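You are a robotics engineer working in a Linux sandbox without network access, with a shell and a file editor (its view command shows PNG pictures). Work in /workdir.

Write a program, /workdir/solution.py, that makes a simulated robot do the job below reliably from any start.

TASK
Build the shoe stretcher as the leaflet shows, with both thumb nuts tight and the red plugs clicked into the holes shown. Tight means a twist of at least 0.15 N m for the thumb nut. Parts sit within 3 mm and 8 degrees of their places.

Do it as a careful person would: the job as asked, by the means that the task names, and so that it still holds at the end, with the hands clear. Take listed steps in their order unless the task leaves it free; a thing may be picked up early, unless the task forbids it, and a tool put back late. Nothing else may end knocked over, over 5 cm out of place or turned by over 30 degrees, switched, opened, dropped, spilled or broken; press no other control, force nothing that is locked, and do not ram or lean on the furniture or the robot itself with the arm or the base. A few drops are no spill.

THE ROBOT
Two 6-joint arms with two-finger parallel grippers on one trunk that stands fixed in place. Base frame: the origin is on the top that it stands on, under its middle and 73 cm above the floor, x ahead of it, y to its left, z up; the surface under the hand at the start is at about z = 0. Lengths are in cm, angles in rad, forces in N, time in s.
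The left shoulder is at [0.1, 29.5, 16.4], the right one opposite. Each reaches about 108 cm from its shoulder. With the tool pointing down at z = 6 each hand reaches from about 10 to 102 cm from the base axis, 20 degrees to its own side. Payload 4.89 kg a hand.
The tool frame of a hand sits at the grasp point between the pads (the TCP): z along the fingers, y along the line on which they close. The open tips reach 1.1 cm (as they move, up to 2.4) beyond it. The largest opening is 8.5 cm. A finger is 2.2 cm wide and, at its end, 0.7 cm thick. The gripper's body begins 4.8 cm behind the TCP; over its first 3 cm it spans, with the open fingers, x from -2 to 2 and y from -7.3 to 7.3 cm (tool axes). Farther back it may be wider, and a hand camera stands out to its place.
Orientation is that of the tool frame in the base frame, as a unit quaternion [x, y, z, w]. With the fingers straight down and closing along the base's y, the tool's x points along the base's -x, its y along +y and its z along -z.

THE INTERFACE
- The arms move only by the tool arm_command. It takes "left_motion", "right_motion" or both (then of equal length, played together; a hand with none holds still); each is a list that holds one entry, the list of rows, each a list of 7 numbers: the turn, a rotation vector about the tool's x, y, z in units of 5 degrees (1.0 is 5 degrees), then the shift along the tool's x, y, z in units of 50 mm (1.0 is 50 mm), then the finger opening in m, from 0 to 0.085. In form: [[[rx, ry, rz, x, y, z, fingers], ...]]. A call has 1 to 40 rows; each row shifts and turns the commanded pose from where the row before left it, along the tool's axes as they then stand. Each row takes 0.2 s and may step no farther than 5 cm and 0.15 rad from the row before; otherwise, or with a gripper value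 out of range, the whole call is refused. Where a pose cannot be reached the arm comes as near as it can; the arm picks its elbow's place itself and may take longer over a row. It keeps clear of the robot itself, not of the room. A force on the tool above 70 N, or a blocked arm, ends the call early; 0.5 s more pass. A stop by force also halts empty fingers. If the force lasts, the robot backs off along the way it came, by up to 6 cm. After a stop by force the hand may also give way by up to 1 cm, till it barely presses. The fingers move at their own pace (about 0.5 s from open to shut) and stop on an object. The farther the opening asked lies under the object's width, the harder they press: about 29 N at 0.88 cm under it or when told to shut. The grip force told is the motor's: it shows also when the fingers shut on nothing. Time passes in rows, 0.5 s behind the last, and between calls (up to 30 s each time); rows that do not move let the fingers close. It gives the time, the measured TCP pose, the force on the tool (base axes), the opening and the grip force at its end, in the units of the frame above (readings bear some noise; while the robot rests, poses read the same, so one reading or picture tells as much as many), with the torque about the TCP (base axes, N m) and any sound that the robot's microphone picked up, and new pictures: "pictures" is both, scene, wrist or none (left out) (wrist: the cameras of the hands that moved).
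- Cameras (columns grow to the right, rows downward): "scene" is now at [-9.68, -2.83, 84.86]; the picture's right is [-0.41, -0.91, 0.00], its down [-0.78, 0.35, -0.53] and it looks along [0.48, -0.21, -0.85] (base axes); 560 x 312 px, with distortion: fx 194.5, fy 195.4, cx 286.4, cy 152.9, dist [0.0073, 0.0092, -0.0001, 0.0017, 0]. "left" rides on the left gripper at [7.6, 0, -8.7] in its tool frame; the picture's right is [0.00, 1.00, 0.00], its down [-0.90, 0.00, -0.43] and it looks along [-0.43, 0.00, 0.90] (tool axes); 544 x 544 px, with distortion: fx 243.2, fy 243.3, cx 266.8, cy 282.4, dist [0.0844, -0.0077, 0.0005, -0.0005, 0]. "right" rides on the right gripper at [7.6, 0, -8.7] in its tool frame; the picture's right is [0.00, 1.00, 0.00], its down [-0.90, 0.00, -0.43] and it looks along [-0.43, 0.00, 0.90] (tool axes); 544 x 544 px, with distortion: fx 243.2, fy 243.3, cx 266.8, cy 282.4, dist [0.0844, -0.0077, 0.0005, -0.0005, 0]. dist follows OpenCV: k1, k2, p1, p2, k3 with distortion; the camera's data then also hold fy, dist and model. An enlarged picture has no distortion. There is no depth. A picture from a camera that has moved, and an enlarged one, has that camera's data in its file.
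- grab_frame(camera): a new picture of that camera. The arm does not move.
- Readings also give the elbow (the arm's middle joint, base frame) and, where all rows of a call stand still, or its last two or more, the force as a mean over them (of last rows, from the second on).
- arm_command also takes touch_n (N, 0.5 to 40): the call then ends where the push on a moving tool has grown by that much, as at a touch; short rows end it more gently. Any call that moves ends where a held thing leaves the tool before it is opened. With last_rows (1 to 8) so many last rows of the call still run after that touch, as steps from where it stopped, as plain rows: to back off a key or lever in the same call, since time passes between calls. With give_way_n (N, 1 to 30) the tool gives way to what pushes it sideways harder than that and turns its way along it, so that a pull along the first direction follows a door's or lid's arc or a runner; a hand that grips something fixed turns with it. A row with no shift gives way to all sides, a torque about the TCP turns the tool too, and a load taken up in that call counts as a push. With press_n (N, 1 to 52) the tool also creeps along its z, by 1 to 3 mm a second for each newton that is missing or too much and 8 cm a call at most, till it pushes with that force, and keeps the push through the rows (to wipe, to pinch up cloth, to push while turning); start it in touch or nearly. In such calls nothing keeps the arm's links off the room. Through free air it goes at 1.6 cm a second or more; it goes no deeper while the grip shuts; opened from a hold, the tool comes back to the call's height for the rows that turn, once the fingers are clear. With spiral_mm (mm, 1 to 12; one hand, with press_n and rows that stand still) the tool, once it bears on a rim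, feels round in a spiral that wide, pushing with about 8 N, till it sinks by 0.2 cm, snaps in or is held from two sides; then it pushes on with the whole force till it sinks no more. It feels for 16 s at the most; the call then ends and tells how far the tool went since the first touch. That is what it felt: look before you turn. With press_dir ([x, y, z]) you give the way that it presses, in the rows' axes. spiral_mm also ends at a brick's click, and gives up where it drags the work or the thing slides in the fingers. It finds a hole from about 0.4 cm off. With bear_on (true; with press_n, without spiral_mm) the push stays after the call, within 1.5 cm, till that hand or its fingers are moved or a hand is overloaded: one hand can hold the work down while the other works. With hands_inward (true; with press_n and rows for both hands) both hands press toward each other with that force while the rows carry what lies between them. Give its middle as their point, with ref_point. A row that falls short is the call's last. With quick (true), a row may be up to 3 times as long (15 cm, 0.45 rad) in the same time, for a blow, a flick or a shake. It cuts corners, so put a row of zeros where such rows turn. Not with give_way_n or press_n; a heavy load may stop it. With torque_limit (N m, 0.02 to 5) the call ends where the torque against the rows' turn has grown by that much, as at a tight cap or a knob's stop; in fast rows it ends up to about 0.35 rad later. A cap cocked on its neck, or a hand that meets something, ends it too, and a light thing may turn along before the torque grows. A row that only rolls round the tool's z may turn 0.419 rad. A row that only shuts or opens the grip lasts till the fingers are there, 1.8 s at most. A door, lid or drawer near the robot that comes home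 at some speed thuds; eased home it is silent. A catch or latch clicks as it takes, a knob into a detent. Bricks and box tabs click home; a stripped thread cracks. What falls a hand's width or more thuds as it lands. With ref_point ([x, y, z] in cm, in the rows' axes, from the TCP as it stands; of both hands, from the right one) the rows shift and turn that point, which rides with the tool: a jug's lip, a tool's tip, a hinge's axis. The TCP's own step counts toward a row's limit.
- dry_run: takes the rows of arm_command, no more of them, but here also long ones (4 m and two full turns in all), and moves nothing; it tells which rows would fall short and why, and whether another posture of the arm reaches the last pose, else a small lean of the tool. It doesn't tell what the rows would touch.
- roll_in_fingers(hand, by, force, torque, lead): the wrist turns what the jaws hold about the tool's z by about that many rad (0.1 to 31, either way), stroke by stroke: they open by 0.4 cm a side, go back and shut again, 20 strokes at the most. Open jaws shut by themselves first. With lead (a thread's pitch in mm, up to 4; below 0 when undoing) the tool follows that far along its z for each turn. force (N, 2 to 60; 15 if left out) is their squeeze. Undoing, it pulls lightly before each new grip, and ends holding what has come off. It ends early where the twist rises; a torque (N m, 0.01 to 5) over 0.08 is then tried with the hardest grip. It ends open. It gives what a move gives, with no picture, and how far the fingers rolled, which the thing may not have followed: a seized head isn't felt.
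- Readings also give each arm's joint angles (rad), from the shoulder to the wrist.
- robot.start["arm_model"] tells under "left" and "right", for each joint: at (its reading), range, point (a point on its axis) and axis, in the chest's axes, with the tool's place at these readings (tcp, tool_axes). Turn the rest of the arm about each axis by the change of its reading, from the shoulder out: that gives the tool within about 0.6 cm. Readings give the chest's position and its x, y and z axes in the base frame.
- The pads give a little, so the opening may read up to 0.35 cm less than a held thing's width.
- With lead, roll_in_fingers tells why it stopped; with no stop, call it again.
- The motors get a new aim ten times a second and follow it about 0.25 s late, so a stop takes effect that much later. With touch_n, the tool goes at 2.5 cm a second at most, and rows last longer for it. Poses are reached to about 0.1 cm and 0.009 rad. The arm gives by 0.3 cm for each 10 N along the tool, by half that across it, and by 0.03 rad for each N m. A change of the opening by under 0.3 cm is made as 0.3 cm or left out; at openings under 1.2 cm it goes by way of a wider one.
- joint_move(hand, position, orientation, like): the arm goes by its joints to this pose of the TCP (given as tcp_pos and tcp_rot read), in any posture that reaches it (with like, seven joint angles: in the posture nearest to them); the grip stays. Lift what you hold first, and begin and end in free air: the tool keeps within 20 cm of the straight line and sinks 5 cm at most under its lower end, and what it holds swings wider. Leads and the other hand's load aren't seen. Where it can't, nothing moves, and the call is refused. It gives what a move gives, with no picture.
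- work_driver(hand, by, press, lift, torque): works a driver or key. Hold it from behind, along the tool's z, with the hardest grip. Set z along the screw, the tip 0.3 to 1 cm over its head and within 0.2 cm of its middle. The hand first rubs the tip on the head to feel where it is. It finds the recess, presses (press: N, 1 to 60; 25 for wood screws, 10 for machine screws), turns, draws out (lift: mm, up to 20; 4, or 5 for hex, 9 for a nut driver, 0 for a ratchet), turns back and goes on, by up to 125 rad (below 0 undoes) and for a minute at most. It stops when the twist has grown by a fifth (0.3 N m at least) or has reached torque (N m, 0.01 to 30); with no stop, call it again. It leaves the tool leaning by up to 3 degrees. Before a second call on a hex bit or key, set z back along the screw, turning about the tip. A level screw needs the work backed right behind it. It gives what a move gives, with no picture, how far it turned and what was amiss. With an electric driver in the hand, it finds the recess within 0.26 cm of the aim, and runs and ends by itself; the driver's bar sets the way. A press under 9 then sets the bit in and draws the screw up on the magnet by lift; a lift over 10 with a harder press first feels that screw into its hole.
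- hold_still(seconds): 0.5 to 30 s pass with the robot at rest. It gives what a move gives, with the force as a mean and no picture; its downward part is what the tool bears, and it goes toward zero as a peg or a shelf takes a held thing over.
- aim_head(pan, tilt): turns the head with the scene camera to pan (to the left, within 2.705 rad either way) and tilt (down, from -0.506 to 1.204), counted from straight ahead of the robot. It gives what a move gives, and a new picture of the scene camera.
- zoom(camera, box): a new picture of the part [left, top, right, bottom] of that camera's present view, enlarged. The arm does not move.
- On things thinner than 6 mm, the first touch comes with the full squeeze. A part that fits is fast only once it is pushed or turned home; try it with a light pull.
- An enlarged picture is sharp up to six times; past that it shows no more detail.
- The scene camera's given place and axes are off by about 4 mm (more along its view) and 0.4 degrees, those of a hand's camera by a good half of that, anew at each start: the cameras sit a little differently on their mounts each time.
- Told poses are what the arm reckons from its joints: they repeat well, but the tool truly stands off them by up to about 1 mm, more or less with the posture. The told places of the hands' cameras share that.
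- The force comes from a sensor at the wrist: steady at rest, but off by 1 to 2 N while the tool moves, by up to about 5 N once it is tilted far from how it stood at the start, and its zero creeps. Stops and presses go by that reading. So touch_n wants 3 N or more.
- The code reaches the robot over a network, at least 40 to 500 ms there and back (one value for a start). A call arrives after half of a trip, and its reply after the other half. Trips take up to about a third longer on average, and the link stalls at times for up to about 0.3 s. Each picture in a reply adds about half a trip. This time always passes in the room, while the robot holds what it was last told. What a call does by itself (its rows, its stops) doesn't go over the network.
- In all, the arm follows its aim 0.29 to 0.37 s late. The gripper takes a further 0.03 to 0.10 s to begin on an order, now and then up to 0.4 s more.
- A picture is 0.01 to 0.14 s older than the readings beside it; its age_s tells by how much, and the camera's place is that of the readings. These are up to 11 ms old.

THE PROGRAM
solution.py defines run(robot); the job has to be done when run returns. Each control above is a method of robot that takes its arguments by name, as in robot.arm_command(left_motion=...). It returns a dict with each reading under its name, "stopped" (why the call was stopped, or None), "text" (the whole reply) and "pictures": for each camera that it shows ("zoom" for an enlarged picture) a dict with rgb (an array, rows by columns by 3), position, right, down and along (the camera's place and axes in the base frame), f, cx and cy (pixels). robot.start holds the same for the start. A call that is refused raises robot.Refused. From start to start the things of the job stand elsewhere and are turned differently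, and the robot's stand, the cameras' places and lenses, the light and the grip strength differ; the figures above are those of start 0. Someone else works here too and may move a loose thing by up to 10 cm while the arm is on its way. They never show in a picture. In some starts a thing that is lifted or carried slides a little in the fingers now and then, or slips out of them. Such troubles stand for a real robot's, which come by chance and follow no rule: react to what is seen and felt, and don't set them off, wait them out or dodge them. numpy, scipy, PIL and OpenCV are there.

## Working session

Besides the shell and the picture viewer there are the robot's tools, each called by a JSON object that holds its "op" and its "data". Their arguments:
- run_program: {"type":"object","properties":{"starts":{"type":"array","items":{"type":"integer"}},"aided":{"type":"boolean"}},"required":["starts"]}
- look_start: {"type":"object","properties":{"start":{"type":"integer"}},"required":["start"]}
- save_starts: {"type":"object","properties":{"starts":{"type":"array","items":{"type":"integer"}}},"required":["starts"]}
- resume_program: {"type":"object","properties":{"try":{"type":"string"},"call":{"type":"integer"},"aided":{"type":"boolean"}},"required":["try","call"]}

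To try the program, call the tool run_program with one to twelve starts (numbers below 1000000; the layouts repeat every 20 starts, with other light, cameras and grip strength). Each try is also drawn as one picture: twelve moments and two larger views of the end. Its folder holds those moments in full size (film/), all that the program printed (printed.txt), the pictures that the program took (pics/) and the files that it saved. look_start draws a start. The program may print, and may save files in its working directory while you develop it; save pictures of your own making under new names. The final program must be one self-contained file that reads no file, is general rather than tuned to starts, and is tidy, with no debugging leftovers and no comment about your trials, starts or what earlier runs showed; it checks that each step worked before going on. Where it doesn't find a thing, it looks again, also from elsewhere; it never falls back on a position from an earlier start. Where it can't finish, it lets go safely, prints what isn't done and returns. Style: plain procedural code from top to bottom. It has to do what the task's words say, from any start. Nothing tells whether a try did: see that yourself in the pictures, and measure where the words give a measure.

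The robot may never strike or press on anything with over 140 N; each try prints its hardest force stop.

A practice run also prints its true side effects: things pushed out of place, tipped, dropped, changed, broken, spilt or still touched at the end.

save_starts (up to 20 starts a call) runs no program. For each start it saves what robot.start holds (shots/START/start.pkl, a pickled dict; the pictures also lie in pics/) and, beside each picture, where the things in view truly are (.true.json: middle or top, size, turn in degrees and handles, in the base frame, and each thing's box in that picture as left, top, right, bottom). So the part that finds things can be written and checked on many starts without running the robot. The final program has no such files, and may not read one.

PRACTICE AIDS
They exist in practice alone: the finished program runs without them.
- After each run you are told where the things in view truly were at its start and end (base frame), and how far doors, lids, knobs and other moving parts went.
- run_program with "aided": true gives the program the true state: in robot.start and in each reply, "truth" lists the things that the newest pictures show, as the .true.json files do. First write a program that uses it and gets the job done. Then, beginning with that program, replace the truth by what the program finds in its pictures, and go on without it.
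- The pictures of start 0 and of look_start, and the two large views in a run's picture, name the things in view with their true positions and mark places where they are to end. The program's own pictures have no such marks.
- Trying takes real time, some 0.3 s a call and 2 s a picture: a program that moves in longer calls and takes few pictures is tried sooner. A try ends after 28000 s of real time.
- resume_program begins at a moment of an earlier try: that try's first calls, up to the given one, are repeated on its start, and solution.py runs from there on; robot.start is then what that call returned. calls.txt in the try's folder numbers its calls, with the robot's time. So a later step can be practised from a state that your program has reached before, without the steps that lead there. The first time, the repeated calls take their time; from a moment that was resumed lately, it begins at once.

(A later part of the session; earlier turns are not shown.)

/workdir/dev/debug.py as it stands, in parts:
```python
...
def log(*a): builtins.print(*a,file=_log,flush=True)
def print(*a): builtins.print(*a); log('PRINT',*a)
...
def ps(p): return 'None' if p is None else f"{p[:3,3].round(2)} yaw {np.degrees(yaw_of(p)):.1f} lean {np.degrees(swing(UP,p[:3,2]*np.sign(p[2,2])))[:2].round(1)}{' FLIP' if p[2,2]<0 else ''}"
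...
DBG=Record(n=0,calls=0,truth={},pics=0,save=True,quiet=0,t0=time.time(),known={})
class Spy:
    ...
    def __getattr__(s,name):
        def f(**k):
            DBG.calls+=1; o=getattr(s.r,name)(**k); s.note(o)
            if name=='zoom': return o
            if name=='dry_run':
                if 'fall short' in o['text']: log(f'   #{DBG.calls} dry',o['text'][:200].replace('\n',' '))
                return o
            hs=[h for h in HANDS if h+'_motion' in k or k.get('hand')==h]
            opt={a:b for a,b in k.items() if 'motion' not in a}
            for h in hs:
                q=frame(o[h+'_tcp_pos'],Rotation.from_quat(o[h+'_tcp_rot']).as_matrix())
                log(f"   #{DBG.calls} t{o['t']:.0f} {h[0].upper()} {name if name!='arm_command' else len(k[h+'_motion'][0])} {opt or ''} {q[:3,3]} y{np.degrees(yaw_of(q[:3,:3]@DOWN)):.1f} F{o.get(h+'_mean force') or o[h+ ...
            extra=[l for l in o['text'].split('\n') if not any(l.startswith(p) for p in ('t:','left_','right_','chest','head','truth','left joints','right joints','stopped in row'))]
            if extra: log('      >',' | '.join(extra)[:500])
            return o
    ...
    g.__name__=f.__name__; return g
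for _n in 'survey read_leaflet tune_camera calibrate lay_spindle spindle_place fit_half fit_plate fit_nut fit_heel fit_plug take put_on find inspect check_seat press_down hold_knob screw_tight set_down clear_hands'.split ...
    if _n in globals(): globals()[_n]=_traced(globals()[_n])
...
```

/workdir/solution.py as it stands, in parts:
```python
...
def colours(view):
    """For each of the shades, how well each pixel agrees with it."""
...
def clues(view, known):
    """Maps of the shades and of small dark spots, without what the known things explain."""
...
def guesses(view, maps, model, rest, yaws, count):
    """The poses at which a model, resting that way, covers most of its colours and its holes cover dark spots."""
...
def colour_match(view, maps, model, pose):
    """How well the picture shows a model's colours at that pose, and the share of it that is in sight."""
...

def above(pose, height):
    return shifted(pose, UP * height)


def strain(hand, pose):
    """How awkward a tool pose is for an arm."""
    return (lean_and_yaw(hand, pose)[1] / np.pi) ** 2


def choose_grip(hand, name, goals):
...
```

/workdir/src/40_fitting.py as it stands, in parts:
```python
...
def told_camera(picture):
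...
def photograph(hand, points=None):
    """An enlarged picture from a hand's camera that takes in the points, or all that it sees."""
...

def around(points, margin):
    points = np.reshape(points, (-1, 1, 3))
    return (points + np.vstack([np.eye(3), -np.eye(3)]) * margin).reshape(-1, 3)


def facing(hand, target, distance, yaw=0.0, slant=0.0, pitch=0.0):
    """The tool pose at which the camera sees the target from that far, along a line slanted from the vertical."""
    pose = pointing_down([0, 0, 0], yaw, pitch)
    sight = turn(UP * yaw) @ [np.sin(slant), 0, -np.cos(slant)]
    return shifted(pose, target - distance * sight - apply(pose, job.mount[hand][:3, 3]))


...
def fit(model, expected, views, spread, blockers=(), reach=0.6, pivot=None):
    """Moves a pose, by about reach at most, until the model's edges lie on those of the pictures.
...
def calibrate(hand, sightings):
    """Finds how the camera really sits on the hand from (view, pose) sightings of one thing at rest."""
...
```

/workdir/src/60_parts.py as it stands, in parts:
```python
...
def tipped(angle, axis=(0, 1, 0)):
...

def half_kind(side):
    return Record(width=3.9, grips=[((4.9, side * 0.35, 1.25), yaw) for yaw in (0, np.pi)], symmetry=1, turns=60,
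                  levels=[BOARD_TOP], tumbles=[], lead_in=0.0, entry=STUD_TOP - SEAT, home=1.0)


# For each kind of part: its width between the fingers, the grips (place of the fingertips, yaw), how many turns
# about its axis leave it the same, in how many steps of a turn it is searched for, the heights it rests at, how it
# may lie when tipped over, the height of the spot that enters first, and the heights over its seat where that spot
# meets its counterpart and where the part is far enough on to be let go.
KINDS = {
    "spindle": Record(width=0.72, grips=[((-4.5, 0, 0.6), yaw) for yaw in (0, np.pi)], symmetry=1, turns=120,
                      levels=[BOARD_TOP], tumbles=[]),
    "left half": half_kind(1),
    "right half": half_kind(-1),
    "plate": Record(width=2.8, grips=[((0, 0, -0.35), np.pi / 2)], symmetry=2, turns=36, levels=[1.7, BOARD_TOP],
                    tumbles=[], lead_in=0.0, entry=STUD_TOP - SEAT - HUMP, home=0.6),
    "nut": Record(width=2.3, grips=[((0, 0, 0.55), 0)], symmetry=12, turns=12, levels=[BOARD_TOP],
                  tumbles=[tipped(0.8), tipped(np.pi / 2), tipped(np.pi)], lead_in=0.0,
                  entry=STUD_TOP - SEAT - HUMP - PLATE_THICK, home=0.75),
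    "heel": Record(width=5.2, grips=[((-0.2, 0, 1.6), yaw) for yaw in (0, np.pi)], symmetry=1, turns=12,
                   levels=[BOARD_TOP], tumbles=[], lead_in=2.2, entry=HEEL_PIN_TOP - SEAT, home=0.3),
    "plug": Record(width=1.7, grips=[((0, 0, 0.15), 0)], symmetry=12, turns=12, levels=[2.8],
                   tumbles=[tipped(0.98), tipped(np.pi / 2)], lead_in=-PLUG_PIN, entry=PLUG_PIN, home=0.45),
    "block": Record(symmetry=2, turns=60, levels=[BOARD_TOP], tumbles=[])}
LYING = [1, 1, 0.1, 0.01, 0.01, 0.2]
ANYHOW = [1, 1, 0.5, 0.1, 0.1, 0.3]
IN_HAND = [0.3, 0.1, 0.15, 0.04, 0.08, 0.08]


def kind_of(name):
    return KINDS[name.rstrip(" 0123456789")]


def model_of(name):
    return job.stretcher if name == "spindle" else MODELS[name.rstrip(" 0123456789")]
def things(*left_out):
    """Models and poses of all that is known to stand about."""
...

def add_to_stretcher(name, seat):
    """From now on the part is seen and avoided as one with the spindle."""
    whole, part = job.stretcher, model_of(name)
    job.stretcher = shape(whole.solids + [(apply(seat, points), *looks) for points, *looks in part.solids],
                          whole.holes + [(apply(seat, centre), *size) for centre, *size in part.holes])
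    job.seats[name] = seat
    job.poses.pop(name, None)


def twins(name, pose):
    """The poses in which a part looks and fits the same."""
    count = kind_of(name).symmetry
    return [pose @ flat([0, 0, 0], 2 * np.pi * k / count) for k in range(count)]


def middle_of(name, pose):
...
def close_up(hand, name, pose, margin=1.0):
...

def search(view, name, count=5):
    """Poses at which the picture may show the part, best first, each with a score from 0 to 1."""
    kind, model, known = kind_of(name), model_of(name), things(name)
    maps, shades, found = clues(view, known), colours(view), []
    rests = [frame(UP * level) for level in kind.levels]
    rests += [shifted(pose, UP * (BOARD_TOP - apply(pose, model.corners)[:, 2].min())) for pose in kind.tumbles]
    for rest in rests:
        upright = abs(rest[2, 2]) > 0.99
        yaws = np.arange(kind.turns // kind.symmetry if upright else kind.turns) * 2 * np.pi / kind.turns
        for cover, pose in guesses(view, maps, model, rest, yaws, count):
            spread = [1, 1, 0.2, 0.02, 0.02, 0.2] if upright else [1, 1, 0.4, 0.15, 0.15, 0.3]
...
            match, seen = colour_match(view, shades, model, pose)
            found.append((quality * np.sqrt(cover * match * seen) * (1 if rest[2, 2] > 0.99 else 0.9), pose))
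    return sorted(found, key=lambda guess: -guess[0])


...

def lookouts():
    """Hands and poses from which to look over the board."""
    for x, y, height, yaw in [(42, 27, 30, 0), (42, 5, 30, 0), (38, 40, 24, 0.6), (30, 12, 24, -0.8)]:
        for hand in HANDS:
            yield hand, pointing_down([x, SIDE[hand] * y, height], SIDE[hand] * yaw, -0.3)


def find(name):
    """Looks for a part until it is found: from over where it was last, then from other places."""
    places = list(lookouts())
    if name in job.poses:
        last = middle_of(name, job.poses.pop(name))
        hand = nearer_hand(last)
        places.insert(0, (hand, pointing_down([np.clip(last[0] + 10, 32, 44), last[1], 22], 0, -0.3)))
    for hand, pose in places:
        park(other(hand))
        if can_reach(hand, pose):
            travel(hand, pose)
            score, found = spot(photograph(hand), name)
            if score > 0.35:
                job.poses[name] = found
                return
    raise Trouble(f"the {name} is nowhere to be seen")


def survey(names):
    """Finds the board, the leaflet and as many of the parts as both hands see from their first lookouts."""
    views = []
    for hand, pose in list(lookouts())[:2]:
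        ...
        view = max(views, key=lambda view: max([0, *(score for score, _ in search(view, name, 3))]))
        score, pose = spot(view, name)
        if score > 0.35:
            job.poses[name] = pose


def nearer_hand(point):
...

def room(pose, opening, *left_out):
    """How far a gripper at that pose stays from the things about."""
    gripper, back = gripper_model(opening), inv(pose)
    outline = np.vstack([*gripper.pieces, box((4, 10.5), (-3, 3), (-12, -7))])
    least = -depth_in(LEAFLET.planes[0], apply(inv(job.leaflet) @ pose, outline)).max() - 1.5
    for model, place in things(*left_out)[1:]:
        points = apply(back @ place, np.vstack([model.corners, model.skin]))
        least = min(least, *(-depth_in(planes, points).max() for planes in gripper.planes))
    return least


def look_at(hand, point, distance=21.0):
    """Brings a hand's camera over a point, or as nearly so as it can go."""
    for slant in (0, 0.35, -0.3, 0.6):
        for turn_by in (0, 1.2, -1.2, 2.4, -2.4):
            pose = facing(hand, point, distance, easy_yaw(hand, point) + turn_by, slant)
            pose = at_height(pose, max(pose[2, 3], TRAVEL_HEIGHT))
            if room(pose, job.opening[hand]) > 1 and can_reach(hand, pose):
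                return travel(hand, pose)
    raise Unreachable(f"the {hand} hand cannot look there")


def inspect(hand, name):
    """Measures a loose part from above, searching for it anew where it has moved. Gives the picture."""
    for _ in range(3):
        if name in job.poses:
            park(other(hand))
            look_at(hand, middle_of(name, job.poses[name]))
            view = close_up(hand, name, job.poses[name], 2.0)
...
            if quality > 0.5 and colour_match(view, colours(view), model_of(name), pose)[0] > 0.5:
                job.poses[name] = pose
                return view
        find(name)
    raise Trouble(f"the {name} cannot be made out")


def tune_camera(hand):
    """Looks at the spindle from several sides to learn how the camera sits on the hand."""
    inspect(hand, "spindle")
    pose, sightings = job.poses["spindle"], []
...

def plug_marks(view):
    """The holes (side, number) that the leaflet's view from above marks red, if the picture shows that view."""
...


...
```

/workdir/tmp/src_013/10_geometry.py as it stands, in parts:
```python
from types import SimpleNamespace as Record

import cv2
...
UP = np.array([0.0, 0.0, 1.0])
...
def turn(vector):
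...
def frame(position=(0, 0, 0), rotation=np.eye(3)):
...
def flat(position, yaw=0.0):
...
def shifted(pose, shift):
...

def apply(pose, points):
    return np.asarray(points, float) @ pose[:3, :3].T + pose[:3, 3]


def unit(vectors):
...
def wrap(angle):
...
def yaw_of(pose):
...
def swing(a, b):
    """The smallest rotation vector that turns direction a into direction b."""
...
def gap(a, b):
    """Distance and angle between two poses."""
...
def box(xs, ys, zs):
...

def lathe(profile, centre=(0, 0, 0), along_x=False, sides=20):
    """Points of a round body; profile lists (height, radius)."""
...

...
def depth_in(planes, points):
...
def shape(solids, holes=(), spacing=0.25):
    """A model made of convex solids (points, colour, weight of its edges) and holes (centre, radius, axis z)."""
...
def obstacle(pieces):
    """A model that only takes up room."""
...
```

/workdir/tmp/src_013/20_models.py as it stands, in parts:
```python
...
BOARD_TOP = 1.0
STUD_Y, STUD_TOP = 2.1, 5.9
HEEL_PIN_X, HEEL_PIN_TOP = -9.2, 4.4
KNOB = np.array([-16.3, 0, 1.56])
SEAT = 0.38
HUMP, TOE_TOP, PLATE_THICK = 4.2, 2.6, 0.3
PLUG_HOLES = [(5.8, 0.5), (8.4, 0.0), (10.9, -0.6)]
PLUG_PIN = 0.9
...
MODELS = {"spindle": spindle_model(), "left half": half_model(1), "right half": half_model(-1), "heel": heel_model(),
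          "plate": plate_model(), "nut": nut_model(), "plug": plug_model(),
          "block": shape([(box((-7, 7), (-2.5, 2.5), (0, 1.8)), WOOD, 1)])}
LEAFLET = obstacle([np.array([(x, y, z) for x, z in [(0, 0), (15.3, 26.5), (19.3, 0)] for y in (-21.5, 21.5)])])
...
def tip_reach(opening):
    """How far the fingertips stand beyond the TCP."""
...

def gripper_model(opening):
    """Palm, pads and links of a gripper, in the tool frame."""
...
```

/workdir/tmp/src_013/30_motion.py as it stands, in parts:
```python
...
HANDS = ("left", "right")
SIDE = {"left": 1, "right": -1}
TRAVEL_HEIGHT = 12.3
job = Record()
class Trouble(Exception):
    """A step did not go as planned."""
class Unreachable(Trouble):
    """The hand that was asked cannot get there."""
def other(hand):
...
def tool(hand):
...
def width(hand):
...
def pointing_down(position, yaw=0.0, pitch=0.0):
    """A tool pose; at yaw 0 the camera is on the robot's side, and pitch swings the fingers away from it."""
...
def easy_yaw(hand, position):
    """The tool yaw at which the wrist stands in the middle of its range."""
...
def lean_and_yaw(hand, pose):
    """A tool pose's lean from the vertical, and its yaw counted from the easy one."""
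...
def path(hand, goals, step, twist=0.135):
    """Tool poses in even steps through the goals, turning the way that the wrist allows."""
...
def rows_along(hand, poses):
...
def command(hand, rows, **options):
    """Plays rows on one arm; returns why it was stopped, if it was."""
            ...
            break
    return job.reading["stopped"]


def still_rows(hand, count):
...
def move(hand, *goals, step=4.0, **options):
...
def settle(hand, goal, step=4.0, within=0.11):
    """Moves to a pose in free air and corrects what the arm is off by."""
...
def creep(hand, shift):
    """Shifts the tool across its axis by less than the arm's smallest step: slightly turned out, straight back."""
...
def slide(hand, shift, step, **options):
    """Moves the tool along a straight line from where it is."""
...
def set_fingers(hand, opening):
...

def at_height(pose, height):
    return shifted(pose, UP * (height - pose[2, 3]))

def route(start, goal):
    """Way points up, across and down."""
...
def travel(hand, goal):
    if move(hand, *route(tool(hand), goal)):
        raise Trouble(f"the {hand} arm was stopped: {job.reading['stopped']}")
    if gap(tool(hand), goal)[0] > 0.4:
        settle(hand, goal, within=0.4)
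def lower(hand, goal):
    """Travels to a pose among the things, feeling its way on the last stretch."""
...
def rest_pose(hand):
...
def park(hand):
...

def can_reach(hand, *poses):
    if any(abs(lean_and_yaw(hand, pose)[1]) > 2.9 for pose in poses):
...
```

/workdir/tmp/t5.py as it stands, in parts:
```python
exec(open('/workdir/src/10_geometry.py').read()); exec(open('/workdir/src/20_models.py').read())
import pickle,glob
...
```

```bash
cd /workdir && python - <<'EOF'
import re
def sub(path, old, new, count=1):
    s=open(path).read()
    assert old in s, (path, old[:60])
    open(path,'w').write(s.replace(old,new,count))
def between(path, a, b, new):
    s=open(path).read(); i=s.index(a); j=s.index(b,i) if b else len(s)
    open(path,'w').write(s[:i]+new+s[j:])

sub('src/10_geometry.py','from types import SimpleNamespace as Record\n','from functools import lru_cache\nfrom itertools import islice, product\nfrom types import SimpleNamespace as Record\n')
sub('src/10_geometry.py','''def apply(pose, points):''','''def above(pose, height):
    return shifted(pose, UP * height)


def at_height(pose, height):
    return above(pose, height - pose[2, 3])


def apply(pose, points):''')
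between('src/20_models.py','def gripper_model',None,'''@lru_cache(maxsize=200)
def gripper_model(opening, with_camera=False):
    """Palm, pads and links of a gripper, in the tool frame."""
    tip, inner = tip_reach(opening), opening / 2
    solids = [box((-3.8, 3.8), (-4.5, 4.5), (-16, -7.5)), box((-1.6, 1.6), (-4.5, 4.5), (-7.5, -5.2))]
    for mirror in ([1, 1, 1], [1, -1, 1]):
        solids.append(box((-1.1, 1.1), (inner, inner + 0.72), (tip - 3.8, tip)) * mirror)
        solids.append(np.vstack([box((-0.9, 0.9), (inner + 0.3, inner + 1.3), [tip - 0.8]),
                                 box((-1.4, 1.4), (inner + 0.3, inner + 2.8), [tip - 4.4]),
                                 box((-2, 2), (0.3 + inner / 2, 4.8 + inner / 2), [-5.5])]) * mirror)
    return obstacle(solids + [box((4, 10.5), (-3, 3), (-12, -7))] * with_camera)
''')
p='src/30_motion.py'
sub(p,'''            break
    return job.reading["stopped"]''','''            break
    check_loads()
    return job.reading["stopped"]''')
between(p,'def at_height','def route','''def lift(hand):
    if tool(hand)[2, 3] < TRAVEL_HEIGHT - 0.5:
        slide(hand, UP * (TRAVEL_HEIGHT - tool(hand)[2, 3]), 1.5)


def sink(hand, depth):
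    """Lowers the tool by up to depth, until something holds it up for good."""
    goal = tool(hand)[2, 3] - depth
    while (start := tool(hand)[2, 3]) > goal + 0.05:
        if not slide(hand, UP * (goal - start), 0.15, touch_n=4) or start - tool(hand)[2, 3] < 0.3:
            return


''')
sub(p,'''    if move(hand, *route(tool(hand), goal)):
        raise Trouble(f"the {hand} arm was stopped: {job.reading['stopped']}")
    if gap''','''    if move(hand, *route(tool(hand), goal), step=2.5 if job.load[hand] else 4.0):
        raise Trouble(f"the {hand} arm was stopped: {job.reading['stopped']}")
    if gap''')
between(p,'def can_reach',None,'''def arm_outline(hand, pose, opening):
    """Outer points of the gripper, the camera and, with a margin, the wrist."""
    wrist = apply(pose, [0, 0, -24])
    outward = turn(UP * easy_yaw(hand, wrist))[:, 1]
    bend = wrist - 10 * unit(np.cross(pose[:3, 2], outward))
    return np.vstack([apply(pose, np.vstack(gripper_model(opening, True).pieces)),
                      around([wrist, bend, bend + 13 * SIDE[hand] * outward], 9)])


def floor_gap(points):
    on_board = (np.abs(apply(inv(job.board), points)[:, :2]) < job.board_size + 0.5).all(1)
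    return (points[:, 2] - BOARD_TOP * on_board).min()


def keeps_clear(hand, pose):
    """Whether the hand at that pose stays off the leaflet and the table."""
    points = arm_outline(hand, pose, 5.0)
    return floor_gap(points) > -0.5 and depth_in(LEAFLET.planes[0], apply(inv(job.leaflet), points)).max() < -1.5


def can_reach(hand, *poses):
    """Whether the hand can travel to the poses, one after the other."""
    goals, start = [], tool(hand)
    for pose in poses:
        goals += route(start, pose)
        start = pose
    if any(abs(lean_and_yaw(hand, pose)[1]) > 2.9 for pose in poses):
        return False
    if not all(keeps_clear(hand, pose) for pose in path(hand, goals, 8, 0.4)[1:]):
        return False
    rows = rows_along(hand, path(hand, goals, 60, 1.0))
    return "fall short" not in job.robot.dry_run(**{hand + "_motion": [rows]})["text"]
''')
s=open('src/40_fitting.py').read()
i=s.index('def around'); j=s.index('def facing'); around=s[i:j]
open('src/40_fitting.py','w').write(s[:i]+s[j:])
sub('src/10_geometry.py','def lathe',around+'def lathe')

p='src/60_parts.py'
between(p,'def half_kind','def kind_of','''def half_kind(side):
    return Record(width=3.9, contact=(4.9, side * 0.35, 1.9), depth=0.65, yaws=(0, np.pi), steepest=0.3,
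                  symmetry=1, turns=60, levels=[BOARD_TOP], tumbles=[], lead_in=0.0, entry=STUD_TOP - SEAT, home=1.1)


# For each kind of part: its width between the fingers, the spot that they grip, how far the tips reach past it, the
# yaws of the tool and how far it may lean on the part; how many turns about its axis leave it the same, in how many
# steps of a turn it is searched for, the heights it rests at and how it may lie when tipped over; the height of the
# spot that enters first, and the heights over its seat where that spot meets its counterpart and where the part is
# far enough on to be let go.
KINDS = {
    "spindle": Record(width=0.72, contact=(-4.5, 0, 1.56), depth=0.96, yaws=(0, np.pi), steepest=0.55,
                      symmetry=1, turns=120, levels=[BOARD_TOP], tumbles=[]),
    "left half": half_kind(1),
    "right half": half_kind(-1),
    "plate": Record(width=2.8, contact=(0, 0, 0.15), depth=0.5, yaws=(np.pi / 2,), steepest=0.3,
                    symmetry=2, turns=36, levels=[1.7, BOARD_TOP], tumbles=[],
                    lead_in=0.0, entry=STUD_TOP - SEAT - HUMP, home=0.7),
    "nut": Record(width=2.3, contact=(0, 0, 0.95), depth=0.4, yaws=(0,), steepest=1.05,
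                  symmetry=12, turns=12, levels=[BOARD_TOP], tumbles=[tipped(np.pi / 2), tipped(0.75), tipped(np.pi)],
                  lead_in=0.0, entry=STUD_TOP - SEAT - HUMP - PLATE_THICK, home=0.78),
    "heel": Record(width=5.2, contact=(-0.2, 0, 2.4), depth=0.8, yaws=(0, np.pi), steepest=0.55,
                   symmetry=1, turns=12, levels=[BOARD_TOP], tumbles=[],
                   lead_in=2.2, entry=HEEL_PIN_TOP - SEAT, home=0.3),
    "plug": Record(width=1.7, contact=(0, 0, 0.5), depth=0.28, yaws=(0,), steepest=0.55,
                   symmetry=12, turns=12, levels=[2.8], tumbles=[tipped(np.pi / 2), tipped(0.98)],
                   lead_in=-PLUG_PIN, entry=PLUG_PIN, home=0.62),
    "block": Record(symmetry=2, turns=60, levels=[BOARD_TOP], tumbles=[])}
LYING = [1, 1, 0.1, 0.01, 0.01, 0.2]
ANYHOW = [1, 1, 0.5, 0.1, 0.1, 0.3]
IN_HAND = [0.3, 0.1, 0.15, 0.04, 0.08, 0.08]


''')
between(p,'def add_to_stretcher','def twins','''def note_seat(name, seat):
    """A part with a seat is seen and avoided as one with the spindle; with None it no longer is."""
    job.poses.pop(name, None)
    job.seats = {part: pose for part, pose in {**job.seats, name: seat}.items() if pose is not None}
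    whole = [(MODELS["spindle"], np.eye(4))] + [(model_of(part), pose) for part, pose in job.seats.items()]
    job.stretcher = shape([(apply(pose, points), *looks) for model, pose in whole for points, *looks in model.solids],
                          [(apply(pose, centre), *size) for model, pose in whole for centre, *size in model.holes])


''')
between(p,'def search','def lookouts','''def on_board(name, pose):
    """A pose lowered or raised so that the part rests on the board."""
    return above(pose, BOARD_TOP - apply(pose, model_of(name).corners)[:, 2].min())


def search(view, name, count=5):
    """Poses at which the picture may show the part, best first, each with a score from 0 to 1."""
    kind, model, known = kind_of(name), model_of(name), things(name)
    maps, shades, found = clues(view, known), colours(view), []
    for rest in [frame(UP * level) for level in kind.levels] + [on_board(name, pose) for pose in kind.tumbles]:
        upright = abs(rest[2, 2]) > 0.99
        yaws = np.arange(kind.turns // kind.symmetry if upright else kind.turns) * 2 * np.pi / kind.turns
        for cover, pose in guesses(view, maps, model, rest, yaws, count):
            spread = [1, 1, 0.2, 0.02, 0.02, 0.2] if upright else [1, 1, 0.4, 0.1, 0.1, 0.3]
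            pose, quality = fit(model, pose, [view], spread, known, 0.8)
            match, seen = colour_match(view, shades, model, pose)
            found.append((quality * np.sqrt(cover * match * seen) * (1 if rest[2, 2] > 0.99 else 0.85), pose))
    return sorted(found, key=lambda guess: -guess[0])


def spot(view, name):
    """Searches a wide picture for a part and looks closer at the likely places. Gives the best score and pose."""
    best, tried = (0.0, None), []
    for score, pose in search(view, name):
        if score > max(0.12, 0.6 * best[0]) and len(tried) < 3 and all(
                norm(middle_of(name, pose) - place) > 2 for place in tried):
            tried.append(middle_of(name, pose))
            best = max([best, *search(close_up(view.hand, name, pose, 2.5), name, 8)[:1]], key=lambda guess: guess[0])
    return best


''')
between(p,'def find','def survey','''def take_stock(view):
    """Searches a wide picture anew for the loose things that it does not show in their known places."""
    shades, gone = colours(view), []
    for name, pose in job.poses.items():
        match, seen = colour_match(view, shades, model_of(name), pose)
        if name != "spindle" and seen > 0.7 and match < 0.35:
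            gone.append(name)
    job.poses = {name: pose for name, pose in job.poses.items() if name not in gone}
    for name in gone:
        score, pose = spot(view, name)
        if score > 0.45:
            job.poses[name] = pose


def find(name):
    """Looks for a part until it is found: from over where it was last, then from other places."""
    places, best = list(lookouts()), (0.3, None)
    if name in job.poses:
        last = middle_of(name, job.poses.pop(name))
        hand = nearer_hand(last)
        places.insert(0, (hand, pointing_down([np.clip(last[0] + 10, 34, 44), last[1], 22], 0, -0.3)))
    for hand, pose in places:
        park(other(hand))
        if can_reach(hand, pose):
            travel(hand, pose)
            take_stock(view := photograph(hand))
            best = max(best, spot(view, name), key=lambda guess: guess[0])
            if best[0] > 0.45:
                break
    if best[1] is None:
        raise Trouble(f"the {name} is nowhere to be seen")
    job.poses[name] = best[1]


''')
sub(p,'''        score, pose = spot(view, name)
        if score > 0.35:''','''        score, pose = spot(view, name)
        if score > 0.4:''')
between(p,'def room','def plug_marks','''def room(pose, opening, *left_out):
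    """How far a gripper at that pose stays from the parts about."""
    least = 5.0
    for model, place in things(*left_out)[1:]:
        points = apply(inv(pose) @ place, np.vstack([model.corners, model.skin]))
        points = points[norm(points, axis=1) < 18]
        if len(points):
            least = min(least, *(-depth_in(planes, points).max() for planes in gripper_model(opening, True).planes))
    return least


def viewpoint(hand, point, turn_by, slant, pitch=0.0):
    """A tool pose that looks at a point from near, or None if the hand cannot go there."""
    pose = facing(hand, point, 21, easy_yaw(hand, point) + turn_by, slant, pitch)
    pose = at_height(pose, max(pose[2, 3], TRAVEL_HEIGHT))
    return pose if room(pose, job.opening[hand]) > 1 and can_reach(hand, pose) else None


def look_at(hand, point):
    """Brings a hand's camera over a point, or as nearly so as it can go."""
    park(other(hand))
    for slant, turn_by in product((0, 0.35, -0.3, 0.6), (0, 1.2, -1.2, 2.4, -2.4)):
        if (pose := viewpoint(hand, point, turn_by, slant)) is not None:
            return travel(hand, pose)
    raise Unreachable(f"the {hand} hand cannot look there")


def level_off(name, pose):
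    """Takes the small errors out of the pose of a part that stands level, and turns a tipped round part to suit."""
    centre, axis, is_round = middle_of(name, pose), pose[:3, 2], kind_of(name).symmetry > 2
    if abs(axis[2]) > np.cos(0.2 if is_round else 0.07):
        return frame(centre, turn(swing(axis, UP * np.sign(axis[2])))) @ frame(-centre) @ pose
    return pose @ flat([0, 0, 0], wrap(2 * np.arctan2(pose[2, 1], pose[2, 0])) / 2) if is_round else pose


def inspect(hand, name):
    """Measures a loose part from above, searching for it anew where it has moved. Gives the picture."""
    for _ in range(3):
        if name in job.poses:
            look_at(hand, middle_of(name, job.poses[name]))
            view = close_up(hand, name, job.poses[name], 2.0)
            pose, quality = fit(model_of(name), job.poses[name], [view], ANYHOW, things(name), 0.9)
            match, _ = colour_match(view, colours(view), model_of(name), pose)
            if quality < 0.7 and kind_of(name).tumbles and (found := search(view, name, 8)):
                pose, quality = max((pose, quality), fit(model_of(name), found[0][1], [view], ANYHOW, things(name), 0.2),
                                    key=lambda result: result[1])
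                match, _ = colour_match(view, colours(view), model_of(name), pose)
            if quality > 0.5 and match > 0.5:
                job.poses[name] = level_off(name, pose)
                return view
        find(name)
    raise Trouble(f"the {name} cannot be made out")


def tune_camera(hand):
    """Looks at the spindle from several sides to learn how the camera sits on the hand."""
    inspect(hand, "spindle")
    pose, views = job.poses["spindle"], []
    for angles in [(0.3, 0.1, 0), (0.9, 0.1, -0.4), (1.8, 0.2, 0), (0, 0.5, 0.35), (-0.9, 0.1, -0.4), (-1.8, 0.2, 0),
                   (-2.5, 0.2, 0), (2.5, 0.2, 0), (0, -0.2, -0.4), (1.2, 0.5, 0.3), (-1.2, 0.5, 0.3)]:
        if len(views) < 6 and (goal := viewpoint(hand, apply(pose, [0, 0, 3]), *angles)) is not None:
            travel(hand, goal)
            views.append(close_up(hand, "spindle", pose))
    for reach in (0.9, 0.2):
        fits = [fit(job.stretcher, pose, [view], [1, 1, 0.3, 0.02, 0.02, 0.05], things("spindle"), reach) for view in views]
        sightings = [(view, seen) for view, (seen, quality) in zip(views, fits) if quality > 0.5]
        if len(sightings) < 4:
            raise Trouble("the spindle was seen from too few sides")
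        pose, misfit = calibrate(hand, sightings)
    if misfit > 4:
        job.camera_error[hand] = np.eye(4)
        raise Trouble("the views of the spindle do not agree")
    job.poses["spindle"] = pose


''')
EOF
cat > src/70_handling.py <<'EOF'

# ---------------------------------------------------------------- taking and placing

def grip_on(name, yaw, pitch=0.0):
    """A tool pose on a part, and how far the fingertips reach past the spot that they grip."""
    kind = kind_of(name)
    depth = kind.depth + 0.35 * abs(np.sin(pitch))
    return pointing_down(kind.contact, yaw, pitch) @ frame(UP * (depth - tip_reach(kind.width))), depth


def strain(hand, pose):
    """How awkward a tool pose is for an arm."""
    lean, yaw = lean_and_yaw(hand, pose)
    return (yaw / np.pi) ** 2 + norm(lean) ** 2


def grips(hand, name, pose, steepest):
    """The ways to hold a part as it lies: cost, the part's pose as it is then counted, tool pose on it, opening."""
    kind = kind_of(name)
    pitches = [pitch for pitch in np.arange(-8, 9) * 0.26 if abs(pitch) <= steepest]
    for twin, yaw, pitch in product(twins(name, pose), kind.yaws, pitches):
        grip, depth = grip_on(name, yaw, pitch)
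        taking = twin @ grip
        rise = max(0, 0.05 - min(floor_gap(arm_outline(hand, taking, kind.width + spare)) for spare in (0, 1.8)))
        if rise < 1 and depth + rise * taking[2, 2] > 0.06:
            taking = above(taking, rise)
            cost, spare = min((1.8 - spare + 3 * max(0, 0.7 - room(taking, kind.width + spare, name)), spare)
                              for spare in (1.8, 1.1, 0.5))
            cost += 0.6 * kind.yaws.index(yaw) + 4 * abs(pitch) + 4 * abs(taking[2, 1]) + strain(hand, taking)
            yield cost, twin, inv(twin) @ taking, kind.width + spare


def choose_grip(hand, name, pose, goals, steepest):
    """The best way to hold a part that also brings it to one of the goals, or None."""
    for _, twin, grip, opening in sorted(grips(hand, name, pose, steepest), key=lambda option: option[0])[:40]:
        ends = [goal for goal in goals if keeps_clear(hand, above(goal @ grip, 0.8))]
        if ends and can_reach(hand, twin @ grip):
            for goal in sorted(ends, key=lambda goal: strain(hand, goal @ grip))[:3]:
                if can_reach(hand, twin @ grip, above(goal @ grip, 0.8)):
                    return Record(pose=twin, grip=grip, opening=opening, goal=goal)
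    return None


def check_loads():
    """Checks that the held parts are still between the fingers; if not, notes where they fell."""
    for hand, load in job.load.items():
        slipped = f"({hand} hand): the held thing left" in (job.reading["stopped"] or "")
        if load and (slipped or width(hand) < kind_of(load.name).width - 0.5):
            job.poses[load.name], job.load[hand] = on_board(load.name, tool(hand) @ load.pose), None
            raise Trouble(f"the {load.name} is not in the fingers")


def look_in_hand(hand):
    """Measures how the held part sits in the fingers; it may have slid or pivoted there."""
    load = job.load[hand]
    view = close_up(hand, load.name, tool(hand) @ load.pose, 0.8)
    pivot, best = view.tool @ frame([0, 0, 1.8]), (None, 0.0)
    for pitch in (0, 0.08, -0.08, 0.16, -0.16, 0.25, -0.25, 0.35, -0.35):
        start = pivot @ tipped(pitch) @ inv(pivot) @ view.tool @ load.pose
        best = max(best, fit(model_of(load.name), start, [view], IN_HAND, pivot=pivot), key=lambda result: result[1])
        if best[1] > 0.65:
            break
    if best[1] < 0.35:
        raise Trouble(f"the {load.name} sits badly in the fingers")
    load.pose = inv(view.tool) @ best[0]


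def take(hand, name, goals, steepest):
    """Grips a part so that it can be brought to one of the goals, and lifts it. Gives that goal."""
    kind, model = kind_of(name), model_of(name)
    first = inspect(hand, name)
    plan = choose_grip(hand, name, job.poses[name], goals, steepest)
    if not plan:
        raise Unreachable(f"the {hand} hand has no grip on the {name}")
    job.opening[hand] = plan.opening
    tips = apply(plan.pose @ plan.grip, np.vstack(gripper_model(kind.width).pieces))[:, 2].min()
    over = min(apply(plan.pose, model.corners)[:, 2].max() - tips + 0.7, 3.5)
    lower(hand, above(plan.pose @ plan.grip, over))
    second = close_up(hand, name, plan.pose, 1.5)
    pose, quality = fit(model, plan.pose, [first, second], ANYHOW, things(name), 0.9)
    if min(quality, fit(model, pose, [second], LYING, things(name), 0.15)[1]) < 0.4:
        raise Trouble(f"the {name} has moved")
    job.poses[name] = pose = level_off(name, pose)
    taking = pose @ plan.grip
    taking = above(taking, max(0, 0.03 - floor_gap(arm_outline(hand, taking, kind.width))))
    settle(hand, above(taking, over))
    if slide(hand, UP * (taking[2, 3] - tool(hand)[2, 3]), 0.5, touch_n=6) and gap(tool(hand), taking)[0] > 0.3:
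        raise Trouble(f"the fingers met something at the {name}")
    held = inv(tool(hand)) @ pose
    held[1, 3] -= apply(held, kind.contact)[1]
    job.load[hand] = Record(name=name, pose=held, origin=job.poses.pop(name))
    set_fingers(hand, kind.width - 1.2)
    slide(hand, UP * 1.5, 0.4)
    lift(hand)
    look_in_hand(hand)
    return plan.goal


def carry(hand, pose):
    """Brings the held part to a pose in free air."""
    travel(hand, pose @ inv(job.load[hand].pose))


def let_go(hand, spare):
    load, job.load[hand] = job.load[hand], None
    job.poses[load.name] = tool(hand) @ load.pose
    set_fingers(hand, width(hand) + spare)
    lift(hand)


def set_down(hand, pose):
    """Lowers the held part until it rests, and lets go."""
    carry(hand, above(pose, 1.8))
    slide(hand, -UP * 2.2, 0.25, touch_n=4)
    let_go(hand, 1.2)


def free_places(name):
    """Poses in which a part could rest on the board, the roomiest first."""
    kind, model = kind_of(name), model_of(name)
    others = np.vstack([apply(pose, other_model.skin) for other_model, pose in things(name)[1:]])[:, :2]
    spots = [apply(job.board, [x, y, 0]) for x in (-7, -2, 3) for y in range(-26, 27, 4)]
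    spots.sort(key=lambda spot: 0.05 * norm(spot - [32, 0, 0]) - min(norm(others - spot[:2], axis=1).min(), 12))
    rests = [np.eye(4)] * (BOARD_TOP in kind.levels) + kind.tumbles[:1]
    for spot, rest, yaw in product(spots[:6], rests, np.arange(8) * np.pi / 4):
        pose = on_board(name, flat(spot, yaw) @ rest @ frame(-model.middle))
        if norm(apply(pose, model.corners)[:, None, :2] - others, axis=2).min() > 2:
            yield pose


def lay_out(hand, name, goals):
    """Moves a part that cannot be brought to a goal as it lies to a place from which it can."""
    park(other(hand))
    handy = (pose for pose in free_places(name) if choose_grip(hand, name, pose, goals, kind_of(name).steepest))
    set_down(hand, take(hand, name, list(islice(handy, 10)), np.pi))


def pick_up(name, goals):
    """Takes a part with whichever hand can bring it to one of the goals. Gives the hand."""
    for laid_out in (False, True):
        if name not in job.poses:
            find(name)
        hands = [nearer := nearer_hand(middle_of(name, job.poses[name])), other(nearer)]
        for hand in hands:
            with suppress(Unreachable):
                take(hand, name, goals, kind_of(name).steepest)
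                return hand
        for hand in hands * (not laid_out):
            with suppress(Unreachable):
                lay_out(hand, name, goals)
                break
    raise Trouble(f"neither hand can take the {name}")


def spindle_place():
    """Where on the board the stretcher has room to be built, toe to the right; it stays where that will do."""
    loose = np.vstack([apply(pose, model.skin) for model, pose in things("spindle")[1:]])
    footprint = np.vstack([box((-18.3, -3), (-1.6, 1.6), [0]), box((-2, 13.5), (-4.4, 4.4), [0])])

    def cost(pose):
        x, y, _ = apply(inv(pose), loose).T
        space = min(np.hypot(np.maximum(abs(x - middle) - length, 0), np.maximum(abs(y) - wide, 0)).min()
                    for middle, length, wide in [(5.5, 8, 4.4), (5, 2, 6.5), (-9.2, 2.5, 4.5), (-16, 2.3, 3.5)])
        overhang = (np.abs(apply(inv(job.board) @ pose, footprint)[:, :2]) - job.board_size).max()
        askew = wrap(yaw_of(pose) - yaw_of(job.board) + np.pi / 2)
        return (2 * max(0, 1.8 - space) ** 2 + 5 * max(0, overhang + 1) + 4 * askew ** 2
                + 0.01 * (pose[0, 3] - 30) ** 2 + 0.003 * (pose[1, 3] + 4) ** 2)

    places = [job.board @ flat([x, y, BOARD_TOP], askew - np.pi / 2)
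              for x in np.arange(-10, 8, 1.0) for y in np.arange(-16, 17, 1.5) for askew in np.arange(-3, 4) * 0.12]
    best = min(places, key=cost)
    return None if cost(job.poses["spindle"]) < cost(best) + 1.5 else best


def locate(hand, point, others=()):
    """Measures the stretcher around a point of it. Gives the picture, or None if it does not show the stretcher."""
    view = photograph(hand, around(apply(job.poses["spindle"], point), 6.5))
    pose, quality = fit(job.stretcher, job.poses["spindle"], [view], LYING, things("spindle") + list(others), 0.8)
    if quality < 0.4:
        return None
    job.poses["spindle"] = pose
    return view


def sight_seat(hand, seat, carrier):
    """Looks past the held part at its seat. Gives the seat's pose as the part that bears it tells it."""
    load = job.load[hand]
    for _ in range(2):
        target = job.poses["spindle"] @ seat
        hover = at_height(target @ inv(load.pose), TRAVEL_HEIGHT)
        views = [shifted(hover, (target[:3, 3] - apply(hover, [ahead, aside, 0])) * [1, 1, 0])
                 for ahead in (6, 2) for aside in (5.5, -5.5)]
        travel(hand, next((pose for pose in views if can_reach(hand, pose)), hover))
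        blockers = [(model_of(load.name), tool(hand) @ load.pose)]
        if view := locate(hand, seat[:3, 3], blockers):
            spindle, base = job.poses["spindle"], job.seats.get(carrier, np.eye(4))
            blockers += [(model_of(name), spindle @ pose) for name, pose in job.seats.items() if name != carrier]
            pose, _ = fit(MODELS[carrier], spindle @ base, [view], [0.1, 0.1, 0.05, 0.005, 0.005, 0.015],
                          blockers + things("spindle"), 0.12)
            return level_off(carrier, pose) @ inv(base) @ seat
        inspect(other(hand), "spindle")
        park(other(hand))
    raise Trouble("the stretcher cannot be made out")


def align(hand, point, target):
    """Creeps until a point of the held part is straight over the target."""
    for _ in range(8):
        error = (target - apply(tool(hand) @ job.load[hand].pose, point)) * [1, 1, 0]
        if norm(error) < 0.04:
            return
        creep(hand, error * 0.6)


def put_on(hand, seat, carrier):
    """Brings the held part over its seat (a pose on the spindle) and lowers it on, as far as it goes freely."""
    load = job.load[hand]
    kind = kind_of(load.name)

    def awkward(twin):
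        pose = job.poses["spindle"] @ twin @ inv(load.pose)
        return strain(hand, pose) + 3 * max(0, 0.7 - room(above(pose, 0.5), kind.width + 0.8))

    for miss in [(0, 0), (0, 0), (0.15, 0), (-0.15, 0), (0, 0.15), (0, -0.15)]:
        chosen = next((twin for twin in sorted(twins(load.name, seat), key=awkward)
                       if can_reach(hand, above(job.poses["spindle"] @ twin @ inv(load.pose), 0.8))), None)
        if chosen is None:
            raise Trouble(f"the {hand} hand cannot reach the seat of the {load.name}")
        target = sight_seat(hand, chosen, carrier)
        carry(hand, above(target, kind.entry + 1.5))
        look_in_hand(hand)
        hover = above(target, kind.entry + 0.3 + 0.9 * norm(tool(hand)[:2, 2]))
        for _ in range(3):
            settle(hand, hover @ inv(load.pose))
            look_in_hand(hand)
            if gap(tool(hand) @ load.pose, hover)[1] < (0.06 if kind.symmetry > 2 else 0.014):
                break
        align(hand, UP * kind.lead_in, target[:3, 3] + [*miss, 0])
        sink(hand, (tool(hand) @ load.pose)[2, 3] - target[2, 3] + 0.2)
        height = (tool(hand) @ load.pose)[2, 3] - target[2, 3]
        if height < kind.home:
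            return
        slide(hand, UP * (kind.entry + 0.6 - height), 0.4)
    raise Trouble(f"the {load.name} does not go on")


def check_seat(hand, name, seat, play=0.0):
    """Looks whether a part sits on its seat, or at most play above it, and notes that. Gives its pose."""
    model = model_of(name)
    if name in job.seats:
        note_seat(name, None)
    for look_again in (True, False):
        job.poses[name] = above(job.poses["spindle"] @ seat, play / 2)
        if view := locate(hand, apply(seat, model.middle)):
            expected = job.poses["spindle"] @ seat
            pose, quality = fit(model, above(expected, play / 2), [view], [0.1, 0.1, 0.4, 0.04, 0.04, 0.05], things(name))
            offset = middle_of(name, pose) - middle_of(name, expected)
            rise = np.clip(offset[2], 0, play)
            if quality > 0.4 and norm(offset - UP * rise) < 0.28 and gap(pose, expected)[1] < 0.1:
                note_seat(name, above(seat, rise))
                return pose
            job.poses[name] = pose
        if look_again:
            inspect(hand, "spindle")
    raise Trouble(f"the {name} does not sit in its place")


def press(hand, forces):
    """Presses straight down with one force after the other, until a click is heard. Gives whether it was."""
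    for force in forces:
        command(hand, still_rows(hand, 5), press_n=force, press_dir=[float(v) for v in -tool(hand)[2, :3]])
        if "snap" in job.reading["text"]:
            return True
    return False


def press_on(hand, point, forces):
    """Presses on a point of the stretcher with shut fingers. Gives how far above it they stayed, and the click."""
    job.opening[hand] = 0.0
    poses = [job.poses["spindle"] @ pointing_down(point + UP * tip_reach(0), yaw) for yaw in np.arange(4) * np.pi / 2]
    pose = min(poses, key=lambda pose: strain(hand, pose) + 3 * max(0, 0.7 - room(above(pose, 0.8), 0.0)))
    lower(hand, above(pose, 1.5))
    slide(hand, -UP * 2, 0.15, touch_n=4)
    clicked = press(hand, forces)
    height = tool(hand)[2, 3] - pose[2, 3]
    slide(hand, UP, 0.3)
    job.opening[hand] = 6.0
    lift(hand)
    return height, clicked
EOF
sed -i 's/^from functools import lru_cache/from contextlib import suppress\nfrom functools import lru_cache/' src/10_geometry.py
cat > src/80_task.py <<'EOF'

# ---------------------------------------------------------------- the steps of the leaflet

def lay_spindle():
    place = spindle_place()
    if place is not None:
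        hand = pick_up("spindle", [place])
        held = tool(hand) @ job.load[hand].pose
        carry(hand, shifted(held, (middle_of("spindle", place) - middle_of("spindle", held)) * [1, 1, 0]))
        set_down(hand, place)
        inspect(hand, "spindle")
        if gap(job.poses["spindle"], place)[0] > 2:
            raise Trouble("the spindle is not where it was to be laid")


def bring(name, seat, carrier="spindle"):
    """Fetches a part and lowers it onto its seat. Gives the hand, which still holds it."""
    hand = pick_up(name, twins(name, job.poses["spindle"] @ seat))
    put_on(hand, seat, carrier)
    return hand


def fit_half(name, side):
    """The toe is turned out by a hair on the way down, so that it clears the brass wedge."""
    seat = frame([0, side * STUD_Y, SEAT])
    hand = bring(name, seat @ flat([0, 0, 0], side * 0.009))
    let_go(hand, 0.35)
    height, _ = press_on(hand, apply(seat, [5.6, side * 0.2, TOE_TOP]), [12])
    if height > 0.2:
        raise Trouble(f"the {name} does not go down onto its front pin")
    check_seat(hand, name, seat)


def fit_plate():
    seat = frame([0, 0, SEAT + HUMP])
    hand = bring("plate", seat)
    let_go(hand, 0.8)
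    check_seat(hand, "plate", seat)


def hold_knob():
    """The left hand grips the spindle's knob, leaning away from the studs."""
    inspect("left", "spindle")
    poses = [job.poses["spindle"] @ pointing_down(KNOB, yaw, pitch) @ frame([0, 0, 0.6 - tip_reach(3)])
             for yaw, pitch in [(0, 0.4), (np.pi, -0.5), (0, 0.25), (np.pi, -0.3), (np.pi, 0)]]
    grip = next((pose for pose in poses if room(pose, 4.4, "spindle") > 0.2 and can_reach("left", pose)), None)
    if grip is None:
        raise Trouble("the knob cannot be held")
    job.opening["left"] = 4.4
    lower("left", above(grip, 3))
    settle("left", above(grip, 3))
    if slide("left", -UP * 3, 0.5, touch_n=6):
        raise Trouble("the fingers met something at the knob")
    set_fingers("left", 2.2)
    if not 2.5 < width("left") < 3.4:
        raise Trouble("the knob is not in the fingers")


def run_down():
    """The right hand rolls the nut between its fingers until that stops turning."""
    for _ in range(6):
        job.reading = job.robot.roll_in_fingers(hand="right", by=31, force=15, torque=0.25, lead=1.0)
        if "twist" in (job.reading["stopped"] or ""):
            return
    raise Trouble("the nut does not come to a stop")


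def twist_tight():
    """The right hand twists the nut on in small steps until its wrist feels well over the twist that is asked."""
    set_fingers("right", 1.1)
    for _ in range(12):
        command("right", rows_along("right", [np.eye(4), flat([0, 0, 0], 0.035)]) + still_rows("right", 3))
        if job.reading["right_wrist_torque"][2] > 0.23:
            return
    raise Trouble("the nut does not get tight")


def fit_nut(name, side):
    """Starts a nut on its stud; the right hand tightens it while the left one holds the knob."""
    seat, thread = frame([0, side * STUD_Y, SEAT + HUMP + PLATE_THICK]), 0.8
    if name not in job.seats:
        hand = bring(name, seat)
        let_go(hand, 0.9)
        check_seat(hand, name, seat, thread)
    hold_knob()
    grip, _ = grip_on(name, 0)
    poses = [twin @ grip for twin in twins(name, job.poses["spindle"] @ seat)]
    seated = min(poses, key=lambda pose: strain("right", pose) + 3 * max(0, 0.7 - room(above(pose, 3), 3.3)))
    job.opening["right"] = 3.3
    travel("right", at_height(seated, TRAVEL_HEIGHT))
    pose = shifted(seated, check_seat("right", name, seat, thread)[:3, 3] - (seated @ inv(grip))[:3, 3])
    settle("right", above(pose, 1.5))
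    if slide("right", -UP * 1.5, 0.5, touch_n=6):
        raise Trouble(f"the fingers met something at {name}")
    run_down()
    slide("right", UP * ((job.poses["spindle"] @ seat @ grip)[2, 3] - tool("right")[2, 3]), 0.3, touch_n=6)
    twist_tight()
    for hand, opening in [("right", 3.3), ("left", 4.4)]:
        set_fingers(hand, opening)
        lift(hand)
    check_seat("right", name, seat, thread)
    if job.seats[name][2, 3] > seat[2, 3] + 0.25:
        raise Trouble(f"{name} is not down on the plate")
    note_seat(name, seat)


def fit_heel():
    seat = frame([HEEL_PIN_X, 0, SEAT])
    hand = bring("heel", seat)
    press(hand, [10])
    let_go(hand, 1.2)
    check_seat(hand, "heel", seat)


def fit_plug(name, side, number):
    """A plug is pushed home in the grip; where the hand leans or that fails, with the fingertips."""
    x, y = PLUG_HOLES[number]
    seat, forces = frame([x, side * (STUD_Y + y), SEAT + TOE_TOP]), (10, 20, 30, 40, 50)
    hand = bring(name, seat, "left half" if side > 0 else "right half")
    clicked = tool(hand)[2, 2] < -0.98 and press(hand, forces)
    slide(hand, UP * 0.1, 0.1)
    let_go(hand, 0.9)
    if not clicked:
        check_seat(hand, name, seat, 0.6)
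        note_seat(name, None)
        job.poses[name] = job.poses["spindle"] @ seat
        if not press_on(hand, apply(seat, [0, 0, 1.34]), forces)[1]:
            raise Trouble(f"{name} does not click in")
    check_seat(hand, name, seat)


def clear_hands():
    """Puts back what the hands hold, lets go and lifts them clear."""
    for hand in HANDS:
        with suppress(Trouble, job.robot.Refused):
            if job.load[hand]:
                lift(hand)
                set_down(hand, job.load[hand].origin)
        with suppress(Trouble, job.robot.Refused):
            if job.load[hand]:
                sink(hand, tool(hand)[2, 3])
                let_go(hand, 1.2)
        if job.reading[hand + "_grasp_force"] > 5:
            set_fingers(hand, width(hand) + 0.9)
        lift(hand)


def attempt(step, *details):
    """Does a step, starting it afresh after a trouble."""
    for tries_left in range(5, -1, -1):
        try:
            return step(*details)
        except (Trouble, job.robot.Refused) as trouble:
            print(f"{step.__name__}: {trouble}")
            clear_hands()
            if not tries_left:
                raise Trouble(trouble)


def begin(robot):
    job.robot, job.reading = robot, robot.start
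    job.opening, job.load = dict.fromkeys(HANDS, 8.5), dict.fromkeys(HANDS)
    job.camera_error = dict.fromkeys(HANDS, np.eye(4))
    job.mount = {hand: inv(tool(hand)) @ told_camera(robot.start["pictures"][hand]) for hand in HANDS}
    job.arm_base = {hand: np.array(robot.start["arm_model"][hand]["point"][0][:2]) for hand in HANDS}
    job.cast, job.poses, job.seats, job.stretcher = {}, {}, {}, MODELS["spindle"]
    for hand in HANDS:
        move(hand, at_height(tool(hand), 38), pointing_down([42, SIDE[hand] * 27, 38]))


def run(robot):
    begin(robot)
    parts = ["spindle", "left half", "right half", "plate", "nut 1", "nut 2", "heel", "plug 1", "plug 2", "plug 3"]
    try:
        attempt(survey, parts[7:] + ["block"] + parts[:3] + ["heel"] + parts[3:6])
        marks = attempt(read_leaflet)
        for hand in ("right", "left"):
            attempt(tune_camera, hand)
        attempt(lay_spindle)
        attempt(fit_half, "left half", 1)
        attempt(fit_half, "right half", -1)
        attempt(fit_plate)
        attempt(fit_nut, "nut 1", 1)
        attempt(fit_nut, "nut 2", -1)
        attempt(fit_heel)
        for number, mark in enumerate(marks, 1):
            attempt(fit_plug, f"plug {number}", *mark)
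        print("The stretcher is built.")
    except Trouble as trouble:
        print(f"Stopped, as {trouble}. Not fitted: {', '.join(name for name in parts[1:] if name not in job.seats)}.")
    for hand in HANDS:
        move(hand, *route(tool(hand), rest_pose(hand)))
EOF
python - <<'EOF'
s=open('/workdir/dev/debug.py').read()
s=s.replace("check_seat press_down hold_knob screw_tight set_down clear_hands","check_seat press_on hold_knob run_down twist_tight set_down clear_hands lay_out")
s=s.replace("(o['stopped'] or '')[:200])","(o['stopped'] or '').replace('the force on the tool changed by as much as was asked','TOUCH').split(';')[0][:120])")
s=s.replace("log(f'   #{DBG.calls} dry',o['text'][:200]","log(f'   #{DBG.calls} dry',o['text'][:130]")
s+='''
_choose=choose_grip
def choose_grip(hand,name,pose,*a):
    r=_choose(hand,name,pose,*a)
    log(f'   choose_grip {hand} {name} at {ps(pose)} ->', r and f'tool {ps(r.pose@r.grip)} open {r.opening:.1f} goal tool {ps(r.goal@r.grip)}')
    return r
'''
open('/workdir/dev/debug.py','w').write(s)
EOF
./mk.sh dev/debug.py; python -m pyflakes solution.py 2>/dev/null | head
```

```text
1615 solution.py
```

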